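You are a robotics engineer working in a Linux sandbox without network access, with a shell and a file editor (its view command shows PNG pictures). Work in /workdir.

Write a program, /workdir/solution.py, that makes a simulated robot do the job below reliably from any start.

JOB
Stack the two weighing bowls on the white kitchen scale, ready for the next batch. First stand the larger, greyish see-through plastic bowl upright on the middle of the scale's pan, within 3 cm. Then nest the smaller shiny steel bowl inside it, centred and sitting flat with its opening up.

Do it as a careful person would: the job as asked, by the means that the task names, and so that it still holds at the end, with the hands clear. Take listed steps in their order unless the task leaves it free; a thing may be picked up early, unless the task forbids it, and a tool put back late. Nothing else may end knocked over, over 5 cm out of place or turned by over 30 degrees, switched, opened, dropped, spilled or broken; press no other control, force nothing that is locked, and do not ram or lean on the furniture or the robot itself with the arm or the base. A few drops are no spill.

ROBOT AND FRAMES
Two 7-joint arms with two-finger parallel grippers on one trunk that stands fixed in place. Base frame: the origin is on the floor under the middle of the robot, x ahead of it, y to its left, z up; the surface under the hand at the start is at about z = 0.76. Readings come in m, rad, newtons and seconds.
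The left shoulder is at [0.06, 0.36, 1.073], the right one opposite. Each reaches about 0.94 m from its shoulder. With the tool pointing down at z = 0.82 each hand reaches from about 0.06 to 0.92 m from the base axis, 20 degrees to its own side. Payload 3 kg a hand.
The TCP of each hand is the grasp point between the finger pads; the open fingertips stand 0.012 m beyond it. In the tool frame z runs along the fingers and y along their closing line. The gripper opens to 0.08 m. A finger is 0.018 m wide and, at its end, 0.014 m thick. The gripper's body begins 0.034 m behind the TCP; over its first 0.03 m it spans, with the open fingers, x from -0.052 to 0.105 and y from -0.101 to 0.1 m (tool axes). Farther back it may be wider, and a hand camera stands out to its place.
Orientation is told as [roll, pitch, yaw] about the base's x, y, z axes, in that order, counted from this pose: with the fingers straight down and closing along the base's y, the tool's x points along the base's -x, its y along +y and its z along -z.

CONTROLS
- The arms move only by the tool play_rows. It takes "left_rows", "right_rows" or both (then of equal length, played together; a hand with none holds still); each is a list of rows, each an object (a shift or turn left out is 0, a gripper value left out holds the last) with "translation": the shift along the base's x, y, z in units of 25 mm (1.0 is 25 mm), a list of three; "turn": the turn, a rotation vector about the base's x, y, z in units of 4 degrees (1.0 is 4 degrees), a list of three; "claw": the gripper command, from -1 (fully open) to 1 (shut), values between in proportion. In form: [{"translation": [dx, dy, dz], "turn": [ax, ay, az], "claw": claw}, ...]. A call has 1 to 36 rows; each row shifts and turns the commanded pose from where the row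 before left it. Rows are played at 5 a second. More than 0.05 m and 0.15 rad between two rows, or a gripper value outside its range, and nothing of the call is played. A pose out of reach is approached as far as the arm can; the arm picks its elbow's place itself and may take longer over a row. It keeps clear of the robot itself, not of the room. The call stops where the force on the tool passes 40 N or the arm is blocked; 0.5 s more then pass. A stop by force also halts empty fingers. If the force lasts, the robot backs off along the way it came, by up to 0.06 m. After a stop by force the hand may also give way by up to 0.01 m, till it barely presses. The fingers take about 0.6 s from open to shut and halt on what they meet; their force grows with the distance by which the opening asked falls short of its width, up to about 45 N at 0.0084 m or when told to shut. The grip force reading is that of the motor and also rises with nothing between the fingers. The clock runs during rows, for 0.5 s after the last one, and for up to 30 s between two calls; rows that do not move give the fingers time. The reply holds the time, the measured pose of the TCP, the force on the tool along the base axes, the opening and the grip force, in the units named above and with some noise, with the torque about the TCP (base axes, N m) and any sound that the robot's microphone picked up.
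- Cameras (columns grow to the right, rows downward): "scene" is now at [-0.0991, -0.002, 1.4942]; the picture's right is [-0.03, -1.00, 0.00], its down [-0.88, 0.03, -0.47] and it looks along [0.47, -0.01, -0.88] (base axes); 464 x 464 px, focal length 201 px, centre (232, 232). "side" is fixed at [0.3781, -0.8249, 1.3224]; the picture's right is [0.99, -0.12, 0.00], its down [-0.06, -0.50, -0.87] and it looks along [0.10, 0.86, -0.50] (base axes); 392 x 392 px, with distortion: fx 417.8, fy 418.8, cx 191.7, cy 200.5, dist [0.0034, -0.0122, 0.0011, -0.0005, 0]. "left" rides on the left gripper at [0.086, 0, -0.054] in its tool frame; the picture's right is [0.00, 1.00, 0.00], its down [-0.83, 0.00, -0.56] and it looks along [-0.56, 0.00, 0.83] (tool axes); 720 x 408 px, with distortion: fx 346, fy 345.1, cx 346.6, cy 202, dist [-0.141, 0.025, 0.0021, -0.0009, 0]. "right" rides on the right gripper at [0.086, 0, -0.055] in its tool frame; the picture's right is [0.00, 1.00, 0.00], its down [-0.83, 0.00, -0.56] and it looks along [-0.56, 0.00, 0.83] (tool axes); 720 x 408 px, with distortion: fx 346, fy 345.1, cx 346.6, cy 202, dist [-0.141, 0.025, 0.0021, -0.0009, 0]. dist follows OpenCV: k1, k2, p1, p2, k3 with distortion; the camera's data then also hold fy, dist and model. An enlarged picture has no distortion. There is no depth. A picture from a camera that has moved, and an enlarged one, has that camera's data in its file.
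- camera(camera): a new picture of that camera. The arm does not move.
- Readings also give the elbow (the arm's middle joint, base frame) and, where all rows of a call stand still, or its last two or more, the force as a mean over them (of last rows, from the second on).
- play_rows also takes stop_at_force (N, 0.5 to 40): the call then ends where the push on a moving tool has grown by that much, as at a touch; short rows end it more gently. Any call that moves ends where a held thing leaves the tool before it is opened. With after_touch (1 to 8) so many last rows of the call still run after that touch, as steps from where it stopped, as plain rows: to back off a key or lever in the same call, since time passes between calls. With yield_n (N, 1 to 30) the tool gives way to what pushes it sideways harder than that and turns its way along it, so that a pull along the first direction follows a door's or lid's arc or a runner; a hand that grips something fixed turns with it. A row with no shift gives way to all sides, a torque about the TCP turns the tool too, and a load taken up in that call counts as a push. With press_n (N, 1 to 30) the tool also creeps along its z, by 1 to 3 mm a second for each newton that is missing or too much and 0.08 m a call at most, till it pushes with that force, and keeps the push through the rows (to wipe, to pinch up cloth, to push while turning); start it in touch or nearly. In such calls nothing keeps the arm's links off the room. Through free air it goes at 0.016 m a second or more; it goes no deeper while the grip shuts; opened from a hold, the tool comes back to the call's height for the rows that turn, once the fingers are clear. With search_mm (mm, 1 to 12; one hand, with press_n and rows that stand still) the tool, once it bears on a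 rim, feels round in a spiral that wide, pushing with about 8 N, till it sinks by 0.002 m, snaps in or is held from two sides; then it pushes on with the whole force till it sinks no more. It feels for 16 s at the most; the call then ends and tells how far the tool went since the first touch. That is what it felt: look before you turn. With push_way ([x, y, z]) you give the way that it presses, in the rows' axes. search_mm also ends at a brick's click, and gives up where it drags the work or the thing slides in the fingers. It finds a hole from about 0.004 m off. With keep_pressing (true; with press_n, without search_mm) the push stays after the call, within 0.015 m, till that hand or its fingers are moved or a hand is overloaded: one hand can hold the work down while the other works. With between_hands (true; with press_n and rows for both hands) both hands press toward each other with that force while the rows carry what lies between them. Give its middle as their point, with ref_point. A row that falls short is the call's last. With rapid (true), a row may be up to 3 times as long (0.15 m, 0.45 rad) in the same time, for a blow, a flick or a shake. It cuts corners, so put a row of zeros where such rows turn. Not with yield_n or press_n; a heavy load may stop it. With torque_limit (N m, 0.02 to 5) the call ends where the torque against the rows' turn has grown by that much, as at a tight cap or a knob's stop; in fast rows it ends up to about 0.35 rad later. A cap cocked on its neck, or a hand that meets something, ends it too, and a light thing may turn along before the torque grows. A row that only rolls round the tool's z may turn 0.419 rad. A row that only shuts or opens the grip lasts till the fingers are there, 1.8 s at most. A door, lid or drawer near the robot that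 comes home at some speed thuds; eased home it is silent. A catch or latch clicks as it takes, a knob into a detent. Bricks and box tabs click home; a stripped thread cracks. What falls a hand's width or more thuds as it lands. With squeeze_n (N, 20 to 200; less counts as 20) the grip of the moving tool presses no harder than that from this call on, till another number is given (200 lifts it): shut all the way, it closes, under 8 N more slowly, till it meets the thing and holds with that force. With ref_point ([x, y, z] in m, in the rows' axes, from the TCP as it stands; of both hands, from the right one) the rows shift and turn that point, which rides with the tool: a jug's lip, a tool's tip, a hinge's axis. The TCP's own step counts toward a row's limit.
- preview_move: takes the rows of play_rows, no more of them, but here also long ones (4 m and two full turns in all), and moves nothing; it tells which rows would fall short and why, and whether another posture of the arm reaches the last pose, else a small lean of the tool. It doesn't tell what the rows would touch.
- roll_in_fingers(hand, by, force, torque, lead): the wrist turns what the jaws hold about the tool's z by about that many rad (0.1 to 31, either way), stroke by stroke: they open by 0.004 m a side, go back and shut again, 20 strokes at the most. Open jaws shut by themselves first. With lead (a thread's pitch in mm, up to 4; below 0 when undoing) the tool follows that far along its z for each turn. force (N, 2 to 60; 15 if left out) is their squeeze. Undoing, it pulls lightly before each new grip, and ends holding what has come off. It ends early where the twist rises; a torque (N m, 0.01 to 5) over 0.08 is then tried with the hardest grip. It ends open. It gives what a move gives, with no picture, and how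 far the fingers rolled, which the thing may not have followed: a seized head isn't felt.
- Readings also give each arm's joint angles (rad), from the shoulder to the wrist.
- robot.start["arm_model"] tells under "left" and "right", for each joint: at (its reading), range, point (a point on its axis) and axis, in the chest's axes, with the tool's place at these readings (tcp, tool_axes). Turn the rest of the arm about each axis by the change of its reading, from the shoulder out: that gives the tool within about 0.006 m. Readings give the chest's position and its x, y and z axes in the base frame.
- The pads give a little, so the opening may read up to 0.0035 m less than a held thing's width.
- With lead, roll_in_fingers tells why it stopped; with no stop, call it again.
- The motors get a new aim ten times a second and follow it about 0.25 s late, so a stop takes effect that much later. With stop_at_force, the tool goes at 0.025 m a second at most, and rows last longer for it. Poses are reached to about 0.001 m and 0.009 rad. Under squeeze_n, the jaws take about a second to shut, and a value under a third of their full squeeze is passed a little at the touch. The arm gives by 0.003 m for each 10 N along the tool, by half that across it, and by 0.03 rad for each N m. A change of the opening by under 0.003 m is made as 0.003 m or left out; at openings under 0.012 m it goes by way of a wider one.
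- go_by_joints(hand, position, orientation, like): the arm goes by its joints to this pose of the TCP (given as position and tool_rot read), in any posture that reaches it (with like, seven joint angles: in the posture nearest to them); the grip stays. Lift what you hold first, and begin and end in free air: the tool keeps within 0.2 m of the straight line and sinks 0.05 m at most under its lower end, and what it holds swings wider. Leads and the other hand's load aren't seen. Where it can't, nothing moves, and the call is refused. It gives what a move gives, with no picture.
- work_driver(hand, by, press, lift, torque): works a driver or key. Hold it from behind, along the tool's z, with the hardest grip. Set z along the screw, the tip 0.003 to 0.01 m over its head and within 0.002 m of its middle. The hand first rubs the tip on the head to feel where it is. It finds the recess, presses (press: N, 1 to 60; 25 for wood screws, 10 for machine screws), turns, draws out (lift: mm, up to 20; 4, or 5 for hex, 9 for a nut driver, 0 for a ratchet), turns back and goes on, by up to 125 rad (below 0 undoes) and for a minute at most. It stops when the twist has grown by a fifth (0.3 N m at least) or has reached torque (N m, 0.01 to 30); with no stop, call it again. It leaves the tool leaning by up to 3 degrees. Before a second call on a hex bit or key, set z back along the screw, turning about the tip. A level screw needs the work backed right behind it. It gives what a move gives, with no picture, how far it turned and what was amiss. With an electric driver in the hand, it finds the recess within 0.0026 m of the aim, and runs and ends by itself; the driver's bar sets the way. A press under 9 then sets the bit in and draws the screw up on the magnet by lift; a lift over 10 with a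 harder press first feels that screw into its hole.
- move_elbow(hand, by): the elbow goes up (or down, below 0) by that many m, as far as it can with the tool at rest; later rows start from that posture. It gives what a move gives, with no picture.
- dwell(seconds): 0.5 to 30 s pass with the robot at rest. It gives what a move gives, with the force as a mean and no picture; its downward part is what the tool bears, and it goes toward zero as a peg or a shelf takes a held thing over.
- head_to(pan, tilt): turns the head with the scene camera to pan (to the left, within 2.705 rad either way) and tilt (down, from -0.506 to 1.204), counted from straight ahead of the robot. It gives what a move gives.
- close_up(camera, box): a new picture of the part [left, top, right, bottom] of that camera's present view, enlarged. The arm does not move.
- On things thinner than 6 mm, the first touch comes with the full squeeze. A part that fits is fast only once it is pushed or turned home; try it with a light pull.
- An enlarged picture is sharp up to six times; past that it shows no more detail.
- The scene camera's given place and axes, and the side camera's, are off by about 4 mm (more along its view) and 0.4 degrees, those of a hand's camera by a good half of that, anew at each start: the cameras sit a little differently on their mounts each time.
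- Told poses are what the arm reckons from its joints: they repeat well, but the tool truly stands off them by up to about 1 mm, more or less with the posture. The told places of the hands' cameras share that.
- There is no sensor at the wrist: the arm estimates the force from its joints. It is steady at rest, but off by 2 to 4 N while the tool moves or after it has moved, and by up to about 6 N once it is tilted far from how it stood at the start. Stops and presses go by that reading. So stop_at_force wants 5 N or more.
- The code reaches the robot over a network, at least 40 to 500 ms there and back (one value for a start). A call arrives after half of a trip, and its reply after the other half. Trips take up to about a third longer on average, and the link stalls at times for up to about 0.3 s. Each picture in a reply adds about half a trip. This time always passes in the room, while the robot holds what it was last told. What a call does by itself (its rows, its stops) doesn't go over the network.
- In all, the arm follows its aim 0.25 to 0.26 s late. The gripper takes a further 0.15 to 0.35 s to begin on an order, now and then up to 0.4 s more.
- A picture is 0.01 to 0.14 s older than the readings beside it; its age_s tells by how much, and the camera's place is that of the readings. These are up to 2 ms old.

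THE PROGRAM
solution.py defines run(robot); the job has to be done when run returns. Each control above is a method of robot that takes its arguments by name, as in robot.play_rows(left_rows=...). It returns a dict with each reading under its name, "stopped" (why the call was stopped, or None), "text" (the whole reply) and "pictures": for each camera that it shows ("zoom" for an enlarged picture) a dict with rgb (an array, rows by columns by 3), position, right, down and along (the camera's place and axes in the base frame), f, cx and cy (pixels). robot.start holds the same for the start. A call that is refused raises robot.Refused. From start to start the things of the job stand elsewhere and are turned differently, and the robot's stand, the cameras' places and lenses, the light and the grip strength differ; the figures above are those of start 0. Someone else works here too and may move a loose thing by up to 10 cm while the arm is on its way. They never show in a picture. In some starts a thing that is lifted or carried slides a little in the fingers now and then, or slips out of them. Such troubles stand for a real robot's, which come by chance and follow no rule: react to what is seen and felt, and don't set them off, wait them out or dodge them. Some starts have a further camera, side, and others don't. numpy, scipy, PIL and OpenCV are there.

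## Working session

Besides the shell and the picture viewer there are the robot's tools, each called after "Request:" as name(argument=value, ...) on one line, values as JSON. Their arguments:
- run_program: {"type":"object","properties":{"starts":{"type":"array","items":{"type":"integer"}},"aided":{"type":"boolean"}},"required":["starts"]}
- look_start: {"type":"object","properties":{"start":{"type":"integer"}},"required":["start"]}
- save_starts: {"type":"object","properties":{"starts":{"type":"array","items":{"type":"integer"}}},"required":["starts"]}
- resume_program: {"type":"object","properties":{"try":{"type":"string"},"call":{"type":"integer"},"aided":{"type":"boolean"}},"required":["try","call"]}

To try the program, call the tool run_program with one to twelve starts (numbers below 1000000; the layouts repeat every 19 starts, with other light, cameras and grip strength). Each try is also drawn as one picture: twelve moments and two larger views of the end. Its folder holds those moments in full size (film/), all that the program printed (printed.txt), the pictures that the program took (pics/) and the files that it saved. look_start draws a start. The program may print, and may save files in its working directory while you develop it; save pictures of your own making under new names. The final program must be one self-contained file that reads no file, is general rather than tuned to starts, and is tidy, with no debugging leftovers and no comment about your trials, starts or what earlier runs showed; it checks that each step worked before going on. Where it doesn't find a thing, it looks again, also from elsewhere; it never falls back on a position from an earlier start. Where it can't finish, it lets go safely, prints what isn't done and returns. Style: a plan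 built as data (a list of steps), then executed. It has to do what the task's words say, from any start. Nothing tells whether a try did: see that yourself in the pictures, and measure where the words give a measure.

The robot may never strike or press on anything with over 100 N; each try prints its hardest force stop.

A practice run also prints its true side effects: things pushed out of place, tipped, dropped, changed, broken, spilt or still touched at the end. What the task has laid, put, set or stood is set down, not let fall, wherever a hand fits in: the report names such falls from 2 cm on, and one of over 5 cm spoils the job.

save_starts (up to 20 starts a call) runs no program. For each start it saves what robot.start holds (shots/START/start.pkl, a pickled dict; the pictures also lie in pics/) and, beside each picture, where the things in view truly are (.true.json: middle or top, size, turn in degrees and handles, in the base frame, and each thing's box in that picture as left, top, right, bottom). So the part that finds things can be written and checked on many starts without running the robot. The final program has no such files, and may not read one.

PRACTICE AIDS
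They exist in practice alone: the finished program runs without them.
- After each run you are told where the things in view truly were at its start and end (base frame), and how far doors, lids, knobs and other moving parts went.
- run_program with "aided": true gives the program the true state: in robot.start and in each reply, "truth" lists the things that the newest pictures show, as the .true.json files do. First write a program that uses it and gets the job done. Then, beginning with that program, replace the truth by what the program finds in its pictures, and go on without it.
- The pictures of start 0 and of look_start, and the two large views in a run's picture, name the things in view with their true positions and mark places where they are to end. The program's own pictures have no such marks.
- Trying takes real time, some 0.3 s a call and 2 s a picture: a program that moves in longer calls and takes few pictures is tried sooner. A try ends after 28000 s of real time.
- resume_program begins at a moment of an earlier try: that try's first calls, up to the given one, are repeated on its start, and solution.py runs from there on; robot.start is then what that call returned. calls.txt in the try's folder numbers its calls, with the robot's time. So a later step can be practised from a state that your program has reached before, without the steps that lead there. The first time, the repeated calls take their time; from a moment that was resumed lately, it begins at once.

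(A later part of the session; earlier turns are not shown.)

```bash
cd /workdir; ls; ls dev runs; grep -E '^ *#|no:' runs/006_start*/printed.txt | cut -c1-220 | head -120
```

```text
dev
pics
runs
shots
solution.py
start0
dev:
a.png
b.png
base.py
collect.py
geo.py
sc0.png
sc1.png
sd0.png
sd1.png
sheet.py

runs:
002_start0
003_start0
005_start2
006_start1
006_start10
006_start11
006_start12
006_start14
006_start3
006_start4
006_start5
006_start6
006_start7
006_start8
006_start9
runs/006_start1/printed.txt:  # survey 3.7 {'plastl': [0.359, 0.001, 0.76], 'plastt': 0, 'pann': [0.668, -0.2, 0.778], 'steell': [0.436, 0.464, 0.76], 'steelt': 0} tcp [0.4002, -0.2005, 1.0704] 0.08
runs/006_start1/printed.txt:  # survey 3.7 {'plastl': [0.359, 0.001, 0.76], 'plastt': 0, 'pann': [0.668, -0.2, 0.778], 'steell': [0.436, 0.464, 0.76], 'steelt': 0} tcp [0.3994, 0.3604, 1.0703] 0.08
runs/006_start1/printed.txt:  # scale 5.6 {'plastl': [0.359, 0.001, 0.76], 'plastt': 0, 'pann': [0.668, -0.2, 0.778], 'steell': [0.436, 0.464, 0.76], 'steelt': 0} tcp [0.5684, -0.1999, 1.0277] 0.08
runs/006_start1/printed.txt:## hand right yaw 0
runs/006_start1/printed.txt:  # hover_p 9.7 {'plastl': [0.359, 0.001, 0.76], 'plastt': 0, 'pann': [0.668, -0.2, 0.778], 'steell': [0.436, 0.464, 0.76], 'steelt': 0} tcp [0.3585, -0.1151, 0.9271] 0.0362
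runs/006_start1/printed.txt:  # near_p 10.9 {'plastl': [0.359, 0.001, 0.76], 'plastt': 0, 'pann': [0.668, -0.2, 0.778], 'steell': [0.436, 0.464, 0.76], 'steelt': 0} tcp [0.3589, -0.0877, 0.8457] 0.0362
runs/006_start1/printed.txt:  # in_p 12.9 {'plastl': [0.359, 0.001, 0.76], 'plastt': 0, 'pann': [0.668, -0.2, 0.778], 'steell': [0.436, 0.464, 0.76], 'steelt': 0} tcp [0.3598, -0.0778, 0.8133] 0.0362
runs/006_start1/printed.txt:  # held_p 15.3 {'plastl': [0.353, 0.0, 0.794], 'plastt': 2, 'pann': [0.668, -0.2, 0.778], 'steell': [0.436, 0.464, 0.76], 'steelt': 0} tcp [0.3588, -0.0763, 0.8474] 0.0026
runs/006_start1/printed.txt:  # over_p 18.8 {'plastl': [0.663, -0.2, 0.796], 'plastt': 2, 'pann': [0.668, -0.2, 0.778], 'steell': [0.436, 0.464, 0.76], 'steelt': 0} tcp [0.6417, -0.2743, 0.8488] 0.0026
runs/006_start1/printed.txt:  # down_p 20.7 {'plastl': [0.662, -0.2, 0.78], 'plastt': 2, 'pann': [0.668, -0.2, 0.778], 'steell': [0.436, 0.464, 0.76], 'steelt': 0} tcp [0.6415, -0.2737, 0.8326] 0.0026
runs/006_start1/printed.txt:  # check_p 24.9 {'plastl': [0.663, -0.199, 0.778], 'plastt': 0, 'pann': [0.668, -0.2, 0.778], 'steell': [0.436, 0.464, 0.76], 'steelt': 0} tcp [0.6283, -0.3086, 0.9463] 0.08
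runs/006_start1/printed.txt:## hand left yaw 0
runs/006_start1/printed.txt:  # hover_s 29.7 {'plastl': [0.663, -0.199, 0.778], 'plastt': 0, 'pann': [0.668, -0.2, 0.778], 'steell': [0.436, 0.464, 0.76], 'steelt': 0} tcp [0.4359, 0.5564, 0.9235] 0.0365
runs/006_start1/printed.txt:  # near_s 31.0 {'plastl': [0.663, -0.199, 0.778], 'plastt': 0, 'pann': [0.668, -0.2, 0.778], 'steell': [0.436, 0.464, 0.76], 'steelt': 0} tcp [0.4358, 0.5319, 0.8424] 0.0365
runs/006_start1/printed.txt:  # in_s 33.2 {'plastl': [0.663, -0.199, 0.778], 'plastt': 0, 'pann': [0.668, -0.2, 0.778], 'steell': [0.436, 0.464, 0.76], 'steelt': 0} tcp [0.4354, 0.5223, 0.8092] 0.0365
runs/006_start1/printed.txt:  # held_s 35.6 {'plastl': [0.663, -0.199, 0.778], 'plastt': 0, 'pann': [0.668, -0.2, 0.778], 'steell': [0.438, 0.465, 0.794], 'steelt': 1} tcp [0.4357, 0.5215, 0.8428] 0.0035
runs/006_start1/printed.txt:  # held_s 40.4 {'plastl': [0.663, -0.199, 0.778], 'plastt': 0, 'pann': [0.668, -0.2, 0.778], 'steell': [0.612, -0.004, 0.792], 'steelt': 1} tcp [0.5703, 0.0348, 0.8428] 0.0035
runs/006_start1/printed.txt:  # high_s 41.6 {'plastl': [0.663, -0.199, 0.778], 'plastt': 0, 'pann': [0.668, -0.2, 0.778], 'steell': [0.612, -0.003, 0.852], 'steelt': 1} tcp [0.5695, 0.0349, 0.9016] 0.0035
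runs/006_start1/printed.txt:  # over_s 43.9 {'plastl': [0.663, -0.199, 0.778], 'plastt': 0, 'pann': [0.668, -0.2, 0.778], 'steell': [0.664, -0.196, 0.852], 'steelt': 1} tcp [0.6219, -0.1584, 0.901] 0.0035
runs/006_start1/printed.txt:  # low_s 45.5 {'plastl': [0.663, -0.199, 0.778], 'plastt': 0, 'pann': [0.668, -0.2, 0.778], 'steell': [0.665, -0.196, 0.8], 'steelt': 1} tcp [0.6225, -0.1579, 0.8499] 0.0035
runs/006_start1/printed.txt:  # down_s 47.4 {'plastl': [0.662, -0.197, 0.779], 'plastt': 0, 'pann': [0.668, -0.2, 0.778], 'steell': [0.664, -0.196, 0.786], 'steelt': 1} tcp [0.6219, -0.1578, 0.8348] 0.0035
runs/006_start1/printed.txt:  # check_s 51.9 {'plastl': [0.657, -0.194, 0.778], 'plastt': 0, 'pann': [0.668, -0.2, 0.778], 'steell': [0.661, -0.194, 0.785], 'steelt': 0} tcp [0.5983, -0.1334, 0.9501] 0.08
runs/006_start10/printed.txt:  # survey 3.4 {'plastl': [0.335, -0.033, 0.76], 'plastt': 0, 'pann': [0.618, -0.2, 0.778], 'steell': [0.404, 0.499, 0.76], 'steelt': 0} tcp [0.4, -0.1995, 1.0701] 0.0801
runs/006_start10/printed.txt:  # survey 3.4 {'plastl': [0.335, -0.033, 0.76], 'plastt': 0, 'pann': [0.618, -0.2, 0.778], 'steell': [0.404, 0.499, 0.76], 'steelt': 0} tcp [0.3996, 0.3608, 1.071] 0.0801
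runs/006_start10/printed.txt:  # scale 5.2 {'plastl': [0.335, -0.033, 0.76], 'plastt': 0, 'pann': [0.618, -0.2, 0.778], 'steell': [0.404, 0.499, 0.76], 'steelt': 0} tcp [0.5179, -0.2002, 1.0276] 0.0801
runs/006_start10/printed.txt:## hand right yaw 0
runs/006_start10/printed.txt:  # hover_p 9.4 {'plastl': [0.335, -0.033, 0.76], 'plastt': 0, 'pann': [0.618, -0.2, 0.778], 'steell': [0.404, 0.499, 0.76], 'steelt': 0} tcp [0.3347, -0.1491, 0.9267] 0.0359
runs/006_start10/printed.txt:  # near_p 10.8 {'plastl': [0.335, -0.033, 0.76], 'plastt': 0, 'pann': [0.618, -0.2, 0.778], 'steell': [0.404, 0.499, 0.76], 'steelt': 0} tcp [0.3343, -0.1225, 0.8464] 0.0359
runs/006_start10/printed.txt:  # in_p 13.2 {'plastl': [0.335, -0.033, 0.76], 'plastt': 0, 'pann': [0.618, -0.2, 0.778], 'steell': [0.404, 0.499, 0.76], 'steelt': 0} tcp [0.3353, -0.1107, 0.8127] 0.0359
runs/006_start10/printed.txt:  # held_p 15.9 {'plastl': [0.337, -0.032, 0.786], 'plastt': 1, 'pann': [0.618, -0.2, 0.778], 'steell': [0.404, 0.499, 0.76], 'steelt': 0} tcp [0.3351, -0.1117, 0.8474] 0.0044
runs/006_start10/printed.txt:  # over_p 19.3 {'plastl': [0.621, -0.199, 0.788], 'plastt': 0, 'pann': [0.618, -0.2, 0.778], 'steell': [0.404, 0.499, 0.76], 'steelt': 0} tcp [0.5916, -0.2731, 0.8492] 0.0044
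runs/006_start10/printed.txt:  # down_p 21.2 {'plastl': [0.622, -0.199, 0.779], 'plastt': 0, 'pann': [0.618, -0.2, 0.778], 'steell': [0.404, 0.499, 0.76], 'steelt': 0} tcp [0.5917, -0.2734, 0.838] 0.0044
runs/006_start10/printed.txt:  # check_p 25.5 {'plastl': [0.622, -0.198, 0.778], 'plastt': 0, 'pann': [0.618, -0.2, 0.778], 'steell': [0.404, 0.499, 0.76], 'steelt': 0} tcp [0.5784, -0.3082, 0.9514] 0.0794
runs/006_start10/printed.txt:## hand left yaw 0
runs/006_start10/printed.txt:  # hover_s 30.1 {'plastl': [0.622, -0.198, 0.778], 'plastt': 0, 'pann': [0.618, -0.2, 0.778], 'steell': [0.404, 0.499, 0.76], 'steelt': 0} tcp [0.4032, 0.5917, 0.9239] 0.0359
runs/006_start10/printed.txt:  # near_s 31.6 {'plastl': [0.622, -0.198, 0.778], 'plastt': 0, 'pann': [0.618, -0.2, 0.778], 'steell': [0.404, 0.499, 0.76], 'steelt': 0} tcp [0.4042, 0.5668, 0.8422] 0.0359
runs/006_start10/printed.txt:  # in_s 34.0 {'plastl': [0.622, -0.198, 0.778], 'plastt': 0, 'pann': [0.618, -0.2, 0.778], 'steell': [0.404, 0.499, 0.76], 'steelt': 0} tcp [0.4046, 0.5568, 0.8086] 0.0359
runs/006_start10/printed.txt:  # held_s 36.9 {'plastl': [0.622, -0.198, 0.778], 'plastt': 0, 'pann': [0.618, -0.2, 0.778], 'steell': [0.401, 0.501, 0.794], 'steelt': 1} tcp [0.4037, 0.5572, 0.843] 0.0033
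runs/006_start10/printed.txt:  # held_s 42.4 {'plastl': [0.622, -0.198, 0.778], 'plastt': 0, 'pann': [0.618, -0.2, 0.778], 'steell': [0.572, -0.005, 0.796], 'steelt': 1} tcp [0.5339, 0.0374, 0.8432] 0.0033
runs/006_start10/printed.txt:  # high_s 43.8 {'plastl': [0.622, -0.198, 0.778], 'plastt': 0, 'pann': [0.618, -0.2, 0.778], 'steell': [0.571, -0.004, 0.854], 'steelt': 1} tcp [0.5329, 0.0374, 0.9024] 0.0033
runs/006_start10/printed.txt:  # over_s 46.5 {'plastl': [0.622, -0.198, 0.778], 'plastt': 0, 'pann': [0.618, -0.2, 0.778], 'steell': [0.618, -0.199, 0.852], 'steelt': 1} tcp [0.5806, -0.1573, 0.9014] 0.0033
runs/006_start10/printed.txt:  # low_s 48.1 {'plastl': [0.622, -0.198, 0.778], 'plastt': 0, 'pann': [0.618, -0.2, 0.778], 'steell': [0.619, -0.199, 0.8], 'steelt': 1} tcp [0.5807, -0.1571, 0.8485] 0.0026
runs/006_start10/printed.txt:  # down_s 50.1 {'plastl': [0.621, -0.196, 0.778], 'plastt': 0, 'pann': [0.618, -0.2, 0.778], 'steell': [0.62, -0.198, 0.787], 'steelt': 1} tcp [0.5816, -0.1563, 0.8347] 0.0026
runs/006_start10/printed.txt:  # check_s 54.5 {'plastl': [0.617, -0.191, 0.778], 'plastt': 0, 'pann': [0.618, -0.2, 0.778], 'steell': [0.618, -0.194, 0.785], 'steelt': 0} tcp [0.5578, -0.1323, 0.9499] 0.0801
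runs/006_start11/printed.txt:  # survey 4.5 {'plastl': [0.346, -0.152, 0.76], 'plastt': 0, 'pann': [0.668, -0.3, 0.778], 'steell': [0.414, 0.138, 0.76], 'steelt': 0} tcp [0.3998, -0.2001, 1.0697] 0.08
runs/006_start11/printed.txt:  # survey 4.5 {'plastl': [0.346, -0.152, 0.76], 'plastt': 0, 'pann': [0.668, -0.3, 0.778], 'steell': [0.414, 0.138, 0.76], 'steelt': 0} tcp [0.3997, 0.36, 1.0703] 0.08
runs/006_start11/printed.txt:  # scale 7.3 {'plastl': [0.346, -0.152, 0.76], 'plastt': 0, 'pann': [0.668, -0.3, 0.778], 'steell': [0.414, 0.138, 0.76], 'steelt': 0} tcp [0.5676, -0.2995, 1.0278] 0.08
runs/006_start11/printed.txt:## hand right yaw 0
runs/006_start11/printed.txt:  # hover_p 12.6 {'plastl': [0.346, -0.152, 0.76], 'plastt': 0, 'pann': [0.668, -0.3, 0.778], 'steell': [0.414, 0.138, 0.76], 'steelt': 0} tcp [0.3454, -0.268, 0.927] 0.0359
runs/006_start11/printed.txt:  # near_p 14.4 {'plastl': [0.346, -0.152, 0.76], 'plastt': 0, 'pann': [0.668, -0.3, 0.778], 'steell': [0.414, 0.138, 0.76], 'steelt': 0} tcp [0.3468, -0.2412, 0.846] 0.0359
runs/006_start11/printed.txt:  # in_p 17.0 {'plastl': [0.346, -0.152, 0.76], 'plastt': 0, 'pann': [0.668, -0.3, 0.778], 'steell': [0.414, 0.138, 0.76], 'steelt': 0} tcp [0.3459, -0.2297, 0.8127] 0.0359
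runs/006_start11/printed.txt:  # held_p 20.6 {'plastl': [0.348, -0.153, 0.794], 'plastt': 0, 'pann': [0.668, -0.3, 0.778], 'steell': [0.414, 0.138, 0.76], 'steelt': 0} tcp [0.3459, -0.2303, 0.8476] 0.0047
runs/006_start11/printed.txt:  # over_p 24.6 {'plastl': [0.669, -0.301, 0.796], 'plastt': 1, 'pann': [0.668, -0.3, 0.778], 'steell': [0.414, 0.138, 0.76], 'steelt': 0} tcp [0.6413, -0.373, 0.8489] 0.0047
runs/006_start11/printed.txt:  # down_p 27.4 {'plastl': [0.669, -0.301, 0.779], 'plastt': 0, 'pann': [0.668, -0.3, 0.778], 'steell': [0.414, 0.138, 0.76], 'steelt': 0} tcp [0.6419, -0.3732, 0.8309] 0.0047
runs/006_start11/printed.txt:  # check_p 32.1 {'plastl': [0.668, -0.301, 0.778], 'plastt': 0, 'pann': [0.668, -0.3, 0.778], 'steell': [0.414, 0.138, 0.76], 'steelt': 0} tcp [0.6281, -0.4086, 0.9441] 0.08
runs/006_start11/printed.txt:## hand right yaw 0
runs/006_start11/printed.txt:  # hover_s 37.1 {'plastl': [0.668, -0.301, 0.778], 'plastt': 0, 'pann': [0.668, -0.3, 0.778], 'steell': [0.414, 0.138, 0.76], 'steelt': 0} tcp [0.4134, 0.0462, 0.9232] 0.0359
runs/006_start11/printed.txt:  # near_s 38.9 {'plastl': [0.668, -0.301, 0.778], 'plastt': 0, 'pann': [0.668, -0.3, 0.778], 'steell': [0.414, 0.138, 0.76], 'steelt': 0} tcp [0.4147, 0.0708, 0.8429] 0.0359
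runs/006_start11/printed.txt:  # in_s 41.7 {'plastl': [0.668, -0.301, 0.778], 'plastt': 0, 'pann': [0.668, -0.3, 0.778], 'steell': [0.414, 0.138, 0.76], 'steelt': 0} tcp [0.4131, 0.0799, 0.808] 0.0359
runs/006_start11/printed.txt:  # held_s 44.9 {'plastl': [0.668, -0.301, 0.778], 'plastt': 0, 'pann': [0.668, -0.3, 0.778], 'steell': [0.417, 0.137, 0.794], 'steelt': 1} tcp [0.4146, 0.0797, 0.843] 0.0027
runs/006_start11/printed.txt:  # held_s 48.4 {'plastl': [0.668, -0.301, 0.778], 'plastt': 0, 'pann': [0.668, -0.3, 0.778], 'steell': [0.575, -0.127, 0.794], 'steelt': 1} tcp [0.5535, -0.1792, 0.8431] 0.0027
runs/006_start11/printed.txt:  # high_s 50.3 {'plastl': [0.668, -0.301, 0.778], 'plastt': 0, 'pann': [0.668, -0.3, 0.778], 'steell': [0.574, -0.127, 0.852], 'steelt': 1} tcp [0.5531, -0.1795, 0.9013] 0.0027
runs/006_start11/printed.txt:  # over_s 53.1 {'plastl': [0.668, -0.301, 0.778], 'plastt': 0, 'pann': [0.668, -0.3, 0.778], 'steell': [0.67, -0.301, 0.848], 'steelt': 1} tcp [0.6488, -0.355, 0.9016] 0.0023
runs/006_start11/printed.txt:  # low_s 55.3 {'plastl': [0.668, -0.301, 0.778], 'plastt': 0, 'pann': [0.668, -0.3, 0.778], 'steell': [0.669, -0.301, 0.794], 'steelt': 1} tcp [0.6474, -0.3554, 0.8482] 0.0023
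runs/006_start11/printed.txt:  # down_s 57.5 {'plastl': [0.668, -0.301, 0.778], 'plastt': 0, 'pann': [0.668, -0.3, 0.778], 'steell': [0.672, -0.301, 0.786], 'steelt': 1} tcp [0.6493, -0.3557, 0.8384] 0.0023
runs/006_start11/printed.txt:  # check_s 62.5 {'plastl': [0.667, -0.304, 0.778], 'plastt': 0, 'pann': [0.668, -0.3, 0.778], 'steell': [0.669, -0.304, 0.785], 'steelt': 0} tcp [0.6365, -0.3876, 0.9534] 0.08
runs/006_start12/printed.txt:  # survey 3.7 {'plastl': [0.389, 0.059, 0.76], 'plastt': 0, 'pann': [0.668, -0.25, 0.778], 'steell': [0.392, 0.29, 0.76], 'steelt': 0} tcp [0.4002, -0.1994, 1.0701] 0.08
runs/006_start12/printed.txt:  # survey 3.7 {'plastl': [0.389, 0.059, 0.76], 'plastt': 0, 'pann': [0.668, -0.25, 0.778], 'steell': [0.392, 0.29, 0.76], 'steelt': 0} tcp [0.3999, 0.3601, 1.0703] 0.08
runs/006_start12/printed.txt:  # scale 6.7 {'plastl': [0.389, 0.059, 0.76], 'plastt': 0, 'pann': [0.668, -0.25, 0.778], 'steell': [0.392, 0.29, 0.76], 'steelt': 0} tcp [0.5681, -0.2504, 1.0282] 0.08
runs/006_start12/printed.txt:## hand right yaw 0
runs/006_start12/printed.txt:  # hover_p 12.9 {'plastl': [0.389, 0.059, 0.76], 'plastt': 0, 'pann': [0.668, -0.25, 0.778], 'steell': [0.392, 0.29, 0.76], 'steelt': 0} tcp [0.3884, -0.0567, 0.9261] 0.0362
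runs/006_start12/printed.txt:  # near_p 15.0 {'plastl': [0.389, 0.059, 0.76], 'plastt': 0, 'pann': [0.668, -0.25, 0.778], 'steell': [0.392, 0.29, 0.76], 'steelt': 0} tcp [0.389, -0.0298, 0.8463] 0.0362
runs/006_start12/printed.txt:  # in_p 18.2 {'plastl': [0.389, 0.059, 0.76], 'plastt': 0, 'pann': [0.668, -0.25, 0.778], 'steell': [0.392, 0.29, 0.76], 'steelt': 0} tcp [0.3899, -0.0188, 0.8132] 0.0362
runs/006_start12/printed.txt:  # held_p 22.1 {'plastl': [0.384, 0.057, 0.794], 'plastt': 2, 'pann': [0.668, -0.25, 0.778], 'steell': [0.392, 0.29, 0.76], 'steelt': 0} tcp [0.3884, -0.019, 0.8473] 0.0025
runs/006_start12/printed.txt:  # over_p 26.8 {'plastl': [0.663, -0.25, 0.796], 'plastt': 2, 'pann': [0.668, -0.25, 0.778], 'steell': [0.392, 0.29, 0.76], 'steelt': 0} tcp [0.6416, -0.3236, 0.8489] 0.0025
runs/006_start12/printed.txt:  # down_p 29.5 {'plastl': [0.663, -0.249, 0.78], 'plastt': 2, 'pann': [0.668, -0.25, 0.778], 'steell': [0.392, 0.29, 0.76], 'steelt': 0} tcp [0.6417, -0.3225, 0.8308] 0.0025
runs/006_start12/printed.txt:  # check_p 35.9 {'plastl': [0.663, -0.248, 0.778], 'plastt': 0, 'pann': [0.668, -0.25, 0.778], 'steell': [0.392, 0.29, 0.76], 'steelt': 0} tcp [0.6283, -0.3579, 0.9426] 0.0797
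runs/006_start12/printed.txt:## hand right yaw 0
runs/006_start12/printed.txt:  # hover_s 42.2 {'plastl': [0.663, -0.248, 0.778], 'plastt': 0, 'pann': [0.668, -0.25, 0.778], 'steell': [0.392, 0.29, 0.76], 'steelt': 0} tcp [0.3926, 0.1971, 0.9231] 0.036
runs/006_start12/printed.txt:  # near_s 44.3 {'plastl': [0.663, -0.248, 0.778], 'plastt': 0, 'pann': [0.668, -0.25, 0.778], 'steell': [0.392, 0.29, 0.76], 'steelt': 0} tcp [0.391, 0.2226, 0.8426] 0.036
runs/006_start12/printed.txt:  # in_s 47.4 {'plastl': [0.663, -0.248, 0.778], 'plastt': 0, 'pann': [0.668, -0.25, 0.778], 'steell': [0.392, 0.29, 0.76], 'steelt': 0} tcp [0.3913, 0.2319, 0.808] 0.036
runs/006_start12/printed.txt:  # held_s 51.3 {'plastl': [0.663, -0.248, 0.778], 'plastt': 0, 'pann': [0.668, -0.25, 0.778], 'steell': [0.392, 0.289, 0.796], 'steelt': 0} tcp [0.3922, 0.2318, 0.8427] 0.0044
runs/006_start12/printed.txt:  # held_s 56.0 {'plastl': [0.663, -0.248, 0.778], 'plastt': 0, 'pann': [0.668, -0.25, 0.778], 'steell': [0.578, -0.068, 0.796], 'steelt': 0} tcp [0.5588, -0.1216, 0.8449] 0.0044
runs/006_start12/printed.txt:  # high_s 58.1 {'plastl': [0.663, -0.248, 0.778], 'plastt': 0, 'pann': [0.668, -0.25, 0.778], 'steell': [0.578, -0.068, 0.854], 'steelt': 0} tcp [0.5579, -0.1221, 0.9013] 0.0044
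runs/006_start12/printed.txt:  # over_s 61.2 {'plastl': [0.663, -0.248, 0.778], 'plastt': 0, 'pann': [0.668, -0.25, 0.778], 'steell': [0.663, -0.248, 0.854], 'steelt': 0} tcp [0.6436, -0.301, 0.9019] 0.0044
runs/006_start12/printed.txt:  # low_s 63.8 {'plastl': [0.663, -0.248, 0.778], 'plastt': 0, 'pann': [0.668, -0.25, 0.778], 'steell': [0.663, -0.249, 0.8], 'steelt': 0} tcp [0.6429, -0.3026, 0.8482] 0.0044
runs/006_start12/printed.txt:  # down_s 66.5 {'plastl': [0.663, -0.25, 0.779], 'plastt': 1, 'pann': [0.668, -0.25, 0.778], 'steell': [0.663, -0.249, 0.787], 'steelt': 0} tcp [0.6434, -0.3025, 0.835] 0.0044
runs/006_start12/printed.txt:  # check_s 72.1 {'plastl': [0.66, -0.254, 0.778], 'plastt': 0, 'pann': [0.668, -0.25, 0.778], 'steell': [0.662, -0.252, 0.785], 'steelt': 0} tcp [0.6316, -0.3353, 0.9508] 0.08
runs/006_start14/printed.txt:  # survey 4.1 {'plastl': [0.314, -0.173, 0.76], 'plastt': 0, 'pann': [0.618, -0.3, 0.778], 'steell': [0.322, 0.33, 0.76], 'steelt': 0} tcp [0.4001, -0.2, 1.0706] 0.08
runs/006_start14/printed.txt:  # survey 4.1 {'plastl': [0.314, -0.173, 0.76], 'plastt': 0, 'pann': [0.618, -0.3, 0.778], 'steell': [0.322, 0.33, 0.76], 'steelt': 0} tcp [0.3998, 0.3603, 1.0706] 0.08
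runs/006_start14/printed.txt:  # scale 6.8 {'plastl': [0.314, -0.173, 0.76], 'plastt': 0, 'pann': [0.618, -0.3, 0.778], 'steell': [0.322, 0.33, 0.76], 'steelt': 0} tcp [0.5181, -0.3003, 1.0275] 0.08
runs/006_start14/printed.txt:  no: right hand would fall short: row 2 (row 2: joint 4 at its end (1 is at the shoulder); short by 0.1 m and 0.0 rad; another posture of the arm reaches t
runs/006_start14/printed.txt:  no: right hand would fall short: row 1, 2, 3, 4 (row 1: joint 4 at its end (1 is at the shoulder); short by 0.052 m and 0.087 rad; another posture of the 
runs/006_start14/printed.txt:## hand right yaw 20
runs/006_start14/printed.txt:  # hover_p 12.1 {'plastl': [0.314, -0.173, 0.76], 'plastt': 0, 'pann': [0.618, -0.3, 0.778], 'steell': [0.322, 0.33, 0.76], 'steelt': 0} tcp [0.3535, -0.2824, 0.9269] 0.0362
runs/006_start14/printed.txt:  # near_p 14.1 {'plastl': [0.359, -0.225, 0.76], 'plastt': 0, 'pann': [0.618, -0.3, 0.778], 'steell': [0.322, 0.33, 0.76], 'steelt': 0} tcp [0.3452, -0.2561, 0.8464] 0.0362
runs/006_start14/printed.txt:## MOVED plastic bowl [ 0.045 -0.052  0.   ]
runs/006_start14/printed.txt:  # near_p 15.8 {'plastl': [0.359, -0.225, 0.76], 'plastt': 0, 'pann': [0.618, -0.3, 0.778], 'steell': [0.322, 0.33, 0.76], 'steelt': 0} tcp [0.3885, -0.309, 0.8463] 0.0362
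runs/006_start14/printed.txt:  # in_p 18.7 {'plastl': [0.359, -0.225, 0.76], 'plastt': 0, 'pann': [0.618, -0.3, 0.778], 'steell': [0.322, 0.33, 0.76], 'steelt': 0} tcp [0.3859, -0.2979, 0.8128] 0.0362
runs/006_start14/printed.txt:  # held_p 21.9 {'plastl': [0.356, -0.228, 0.792], 'plastt': 1, 'pann': [0.618, -0.3, 0.778], 'steell': [0.322, 0.33, 0.76], 'steelt': 0} tcp [0.3852, -0.2991, 0.8467] 0.0042
runs/006_start14/printed.txt:  # over_p 25.0 {'plastl': [0.615, -0.3, 0.796], 'plastt': 1, 'pann': [0.618, -0.3, 0.778], 'steell': [0.322, 0.33, 0.76], 'steelt': 0} tcp [0.5915, -0.3735, 0.849] 0.0042
runs/006_start14/printed.txt:  # down_p 26.9 {'plastl': [0.615, -0.3, 0.79], 'plastt': 1, 'pann': [0.618, -0.3, 0.778], 'steell': [0.322, 0.33, 0.76], 'steelt': 0} tcp [0.5911, -0.3729, 0.8434] 0.0042
runs/006_start14/printed.txt:  # check_p 32.1 {'plastl': [0.617, -0.301, 0.778], 'plastt': 0, 'pann': [0.618, -0.3, 0.778], 'steell': [0.322, 0.33, 0.76], 'steelt': 0} tcp [0.5779, -0.4081, 0.9569] 0.08
runs/006_start14/printed.txt:## hand right yaw 0
runs/006_start14/printed.txt:  # hover_s 38.3 {'plastl': [0.617, -0.301, 0.778], 'plastt': 0, 'pann': [0.618, -0.3, 0.778], 'steell': [0.322, 0.33, 0.76], 'steelt': 0} tcp [0.3228, 0.2384, 0.9245] 0.0355
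runs/006_start14/printed.txt:  # near_s 40.1 {'plastl': [0.617, -0.301, 0.778], 'plastt': 0, 'pann': [0.618, -0.3, 0.778], 'steell': [0.322, 0.33, 0.76], 'steelt': 0} tcp [0.3222, 0.2621, 0.8428] 0.0355
runs/006_start14/printed.txt:  # in_s 43.0 {'plastl': [0.617, -0.301, 0.778], 'plastt': 0, 'pann': [0.618, -0.3, 0.778], 'steell': [0.322, 0.33, 0.76], 'steelt': 0} tcp [0.3225, 0.2717, 0.8086] 0.0355
runs/006_start14/printed.txt:  # held_s 46.2 {'plastl': [0.617, -0.301, 0.778], 'plastt': 0, 'pann': [0.618, -0.3, 0.778], 'steell': [0.319, 0.328, 0.794], 'steelt': 1} tcp [0.3214, 0.2716, 0.8428] 0.0038
runs/006_start14/printed.txt:  # held_s 51.5 {'plastl': [0.617, -0.301, 0.778], 'plastt': 0, 'pann': [0.618, -0.3, 0.778], 'steell': [0.535, -0.118, 0.794], 'steelt': 0} tcp [0.5174, -0.1719, 0.8427] 0.0038
runs/006_start14/printed.txt:  # high_s 53.4 {'plastl': [0.617, -0.301, 0.778], 'plastt': 0, 'pann': [0.618, -0.3, 0.778], 'steell': [0.534, -0.118, 0.854], 'steelt': 0} tcp [0.5167, -0.1723, 0.9016] 0.0038
runs/006_start14/printed.txt:  # over_s 56.5 {'plastl': [0.617, -0.301, 0.778], 'plastt': 0, 'pann': [0.618, -0.3, 0.778], 'steell': [0.614, -0.301, 0.854], 'steelt': 2} tcp [0.5972, -0.355, 0.9018] 0.0029
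runs/006_start14/printed.txt:  # low_s 58.5 {'plastl': [0.617, -0.301, 0.778], 'plastt': 0, 'pann': [0.618, -0.3, 0.778], 'steell': [0.614, -0.301, 0.8], 'steelt': 2} tcp [0.5978, -0.3556, 0.8486] 0.0029
runs/006_start14/printed.txt:  # down_s 60.9 {'plastl': [0.617, -0.304, 0.778], 'plastt': 0, 'pann': [0.618, -0.3, 0.778], 'steell': [0.613, -0.301, 0.787], 'steelt': 2} tcp [0.5965, -0.3553, 0.8354] 0.0029
runs/006_start14/printed.txt:  # check_s 65.9 {'plastl': [0.614, -0.308, 0.778], 'plastt': 0, 'pann': [0.618, -0.3, 0.778], 'steell': [0.612, -0.305, 0.785], 'steelt': 0} tcp [0.5855, -0.3879, 0.9505] 0.0797
runs/006_start3/printed.txt:  # survey 4.0 {'plastl': [0.401, -0.115, 0.76], 'plastt': 0, 'pann': [0.718, -0.2, 0.778], 'steell': [0.481, 0.166, 0.76], 'steelt': 0} tcp [0.4003, -0.2005, 1.0696] 0.0801
runs/006_start3/printed.txt:  # survey 4.0 {'plastl': [0.401, -0.115, 0.76], 'plastt': 0, 'pann': [0.718, -0.2, 0.778], 'steell': [0.481, 0.166, 0.76], 'steelt': 0} tcp [0.3997, 0.3595, 1.0699] 0.0801
runs/006_start3/printed.txt:  # scale 6.1 {'plastl': [0.401, -0.115, 0.76], 'plastt': 0, 'pann': [0.718, -0.2, 0.778], 'steell': [0.481, 0.166, 0.76], 'steelt': 0} tcp [0.618, -0.1995, 1.0286] 0.0801
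runs/006_start3/printed.txt:## hand right yaw 0
runs/006_start3/printed.txt:  # hover_p 10.4 {'plastl': [0.401, -0.115, 0.76], 'plastt': 0, 'pann': [0.718, -0.2, 0.778], 'steell': [0.481, 0.166, 0.76], 'steelt': 0} tcp [0.4006, -0.23, 0.9265] 0.036
runs/006_start3/printed.txt:  # near_p 11.8 {'plastl': [0.418, -0.026, 0.76], 'plastt': 0, 'pann': [0.718, -0.2, 0.778], 'steell': [0.481, 0.166, 0.76], 'steelt': 0} tcp [0.4007, -0.2045, 0.8464] 0.036
```

```bash
cd /workdir; cat dev/collect.py; cat dev/geo.py; cat dev/sheet.py
```

```text
import numpy as np, pickle
from scipy.spatial.transform import Rotation as Rot
R0=np.diag([-1.,1.,-1.])
class B:
    def __init__(s,robot):
        s.r=robot; s.st=dict(robot.start); s.n=0
    def up(s,rep):
        s.st.update(rep); return rep
    def pose(s,h):
        return np.array(s.st[h+'_position']), Rot.from_euler('xyz',s.st[h+'_tool_rot']).as_matrix()
    def rows(s,h,p,R,step=0.04,astep=0.13,claw=None):
        p0,Q=s.pose(h); d=np.array(p)-p0; w=Rot.from_matrix(R@Q.T).as_rotvec()
        n=max(1,int(np.ceil(max(np.linalg.norm(d)/step,np.linalg.norm(w)/astep))))
        row={'translation':list(map(float,d/n/0.025)),'turn':list(map(float,np.degrees(w)/n/4))}
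        if claw is not None: row['claw']=claw
        return [row]*n
    def go(s,h,p,R,step=0.04,claw=None,**k):
        rows=s.rows(h,p,R,step,claw=claw)
        rep=s.up(s.r.play_rows(**{h+'_rows':rows},**k))
        print('go',h,np.round(p,4),'->',rep[h+'_position'],rep[h+'_tool_rot'],'F',rep[h+'_wrist_force'],'w',rep[h+'_grip_width'],rep['stopped'],list(rep.get('pictures',{})),rep['time'])
        return rep
    def claw(s,h,c,n=1,**k):
        rep=s.up(s.r.play_rows(**{h+'_rows':[{'claw':c}]*n},**k))
        print('claw',h,c,rep[h+'_position'],rep[h+'_tool_rot'],'F',rep[h+'_wrist_force'],rep[h+'_torque'],'w',rep[h+'_grip_width'],rep[h+'_grasp_force'],rep['stopped'],rep['time'])
        return rep
    def save(s,name,rep):
        pickle.dump(rep,open(name+'.pkl','wb'))
    def cam(s,c,name):
        s.up(s.r.camera(camera=c)); s.save(name,s.st); return s.st
def E(r=0,p=0,y=0): return Rot.from_euler('xyz',[r,p,y],degrees=True).as_matrix()
def truth(rep,name):
    for t in rep['truth']:
        if t['name']==name: return t
UP=np.array([0,0,1.])
BOWL={'plastic bowl':dict(r=0.0805,h=0.061,t=18.5,depth=0.008),'steel bowl':dict(r=0.0585,h=0.051,t=16.5,depth=0.002)}
SH={'left':np.array([0.06,0.36]),'right':np.array([0.06,-0.36])}
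def grip(name,foot,side,yaw):
    k=BOWL[name]; Y=E(0,0,yaw); R=Y@E(side*k['t'],0,0); z=R@-UP
    return foot+Y@[0,-side*k['r'],k['h']]+z*k['depth'],R,z
def run(robot):
    b=B(robot); T={}
    def note(rep):
        for t in rep['truth']:
            if t['name'] in BOWL: T[t['name']]=np.array([*t['centre'][:2],t['centre'][2]-BOWL[t['name']]['h']/2]); T[t['name']+'t']=t['tilt']
            if t['name']=='kitchen scale pan': T['pan']=np.array(t['top'])
    def look(h,tag):
        b.n+=1
        rep=b.cam(h,f'{b.n:02d}_{tag}'); note(rep)
        print('  #',tag,rep['time'],{k[:5]+k[-1]:np.round(v,3).tolist() for k,v in T.items()},'tcp',rep[h+'_position'],rep[h+'_grip_width'])
    note(robot.start)
    def ok(h,poses):
        p0,Q=b.pose(h); rows=[]
        for p,R in poses:
            rows.append({'translation':list(map(float,(p-p0)/0.025)),'turn':list(map(float,np.degrees(Rot.from_matrix(R@Q.T).as_rotvec())/4))}); p0,Q=p,R
        t=robot.preview_move(**{h+'_rows':rows})['text']; 
        if 'every' not in t: print('  no:',t[:150])
        return 'every' in t
    b.go('right',[0.40,-0.2,1.07],E(0,20,0)); b.go('left',[0.40,0.36,1.07],E(0,20,0))
    look('right','survey'); look('left','survey')
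    b.go('right',T['pan']+[-0.1,0,0.25],E()); look('right','scale')
    PARK={'left':[0.38,0.62,1.1],'right':[0.38,-0.62,1.1]}
    for name in BOWL:
      for attempt in range(3):
        k=BOWL[name]
        goal=T['pan'] if name[0]=='p' else T['plastic bowl']+[0,0,0.007]
        h='right' if np.linalg.norm(T[name][:2]-SH['right'])<0.84 else 'left'
        o='left' if h=='right' else 'right'; side=1 if h=='right' else -1
        b.go(o,PARK[o],E())
        gy=-20 if h=='right' else 45
        for yaw in (0,-20,20,-40,40,60):
            g,R,z=grip(name,T[name],side,side*yaw); g2,R2,z2=grip(name,goal,side,gy)
            if ok(h,[(g-z*0.12,R),(g,R),(g+UP*0.04,R),(g2+UP*0.06,R2),(g2,R2)]): break
        yaw*=side
        print('## hand',h,'yaw',yaw)
        for back,tag in ((0.12,'hover'),(0.035,'near')):
          for i in range(3):
            was=T[name].copy()
            g,R,z=grip(name,T[name],side,yaw)
            b.go(h,g-z*back,R,claw=0.1); look(h,tag+'_'+name[0])
            if np.linalg.norm(was-T[name])<0.004: break
            print('## MOVED',name,T[name]-was)
        g,R,z=grip(name,T[name],side,yaw)
        b.go(h,g,R,step=0.005,stop_at_force=6); look(h,'in_'+name[0])
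        b.claw(h,1)
        b.go(h,g+UP*0.035,R,step=0.012); look(h,'held_'+name[0])
        if b.st[h+'_grip_width']>0.001:
            g2,R2,z2=grip(name,goal,side,gy)
            if name[0]=='s':
                d=(g-g2)*[1,1,0]; L=np.linalg.norm(d); mid=g2+d/L*0.2; mid[2]=g[2]+0.035
                rep=b.go(h,mid,R2,step=0.025); look(h,'held_'+name[0])
                if not rep['stopped']: rep=b.go(h,[*mid[:2],g2[2]+0.068],R2,step=0.02); look(h,'high_'+name[0])
                if not rep['stopped']: rep=b.go(h,g2+UP*0.068,R2,step=0.025); look(h,'over_'+name[0])
                if not rep['stopped']: rep=b.go(h,g2+UP*0.015,R2,step=0.015); look(h,'low_'+name[0])
            else:
                rep=b.go(h,g2+UP*0.017,R2,step=0.025); look(h,'over_'+name[0])
        if b.st[h+'_grip_width']<0.001:
            print('## DROPPED',name); robot.dwell(seconds=1); look(h,'dropped_'+name[0])
            b.go(h,b.pose(h)[0]+UP*0.1,b.pose(h)[1]); look(h,'dropped_'+name[0]); continue
        b.go(h,g2-UP*0.003,R2,step=0.004,stop_at_force=5); look(h,'down_'+name[0])
        b.claw(h,0.4 if name[0]=='p' else 0.69)
        b.go(h,b.pose(h)[0]-z2*0.03,R2,step=0.01)
        b.go(h,b.pose(h)[0]-z2*0.09,R2,claw=-1); look(h,'check_'+name[0])
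        break
    print(' '*2500)
import numpy as np,cv2,pickle
def project(c,P):
    d=np.asarray(P)-c['position']; z=d@c['along']; x=d@c['right']/z; y=d@c['down']/z
    if 'dist' in c:
        k1,k2,p1,p2,k3=c['dist']; r2=x*x+y*y; g=1+k1*r2+k2*r2*r2+k3*r2**3
        x,y=x*g+2*p1*x*y+p2*(r2+2*x*x), y*g+p1*(r2+2*y*y)+2*p2*x*y
    return np.stack([c['cx']+c['f']*x,c['cy']+c.get('fy',c['f'])*y],-1)
def circ(c,r,z,n=200):
    a=np.linspace(0,2*np.pi,n); return np.c_[c[0]+r*np.cos(a),c[1]+r*np.sin(a),np.full(n,z)]
import sys,pickle,cv2,numpy as np
def sheet(ims,cols,out,h=None):
    H=max(i.shape[0] for i in ims);W=max(i.shape[1] for i in ims)
    ims=[cv2.copyMakeBorder(i,0,H-i.shape[0],0,W-i.shape[1],0) for i in ims]
    while len(ims)%cols: ims.append(ims[0]*0)
    a=np.vstack([np.hstack(ims[i:i+cols]) for i in range(0,len(ims),cols)])
    if h: a=cv2.resize(a,None,fx=h,fy=h,interpolation=cv2.INTER_AREA if h<1 else cv2.INTER_CUBIC)
    cv2.imwrite(out,a)
if __name__=='__main__':
    ims=[]
    for f in sys.argv[4:]:
        if f.endswith('.png'): im=cv2.imread(f)
        else: im=list(pickle.load(open(f+'.pkl','rb'))['pictures'].values())[0]['rgb'][...,::-1].copy()
        cv2.putText(im,f[-22:],(5,20),0,0.6,(0,255,255),1); ims.append(im)
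    sheet(ims,int(sys.argv[2]),sys.argv[1],float(sys.argv[3]))
```

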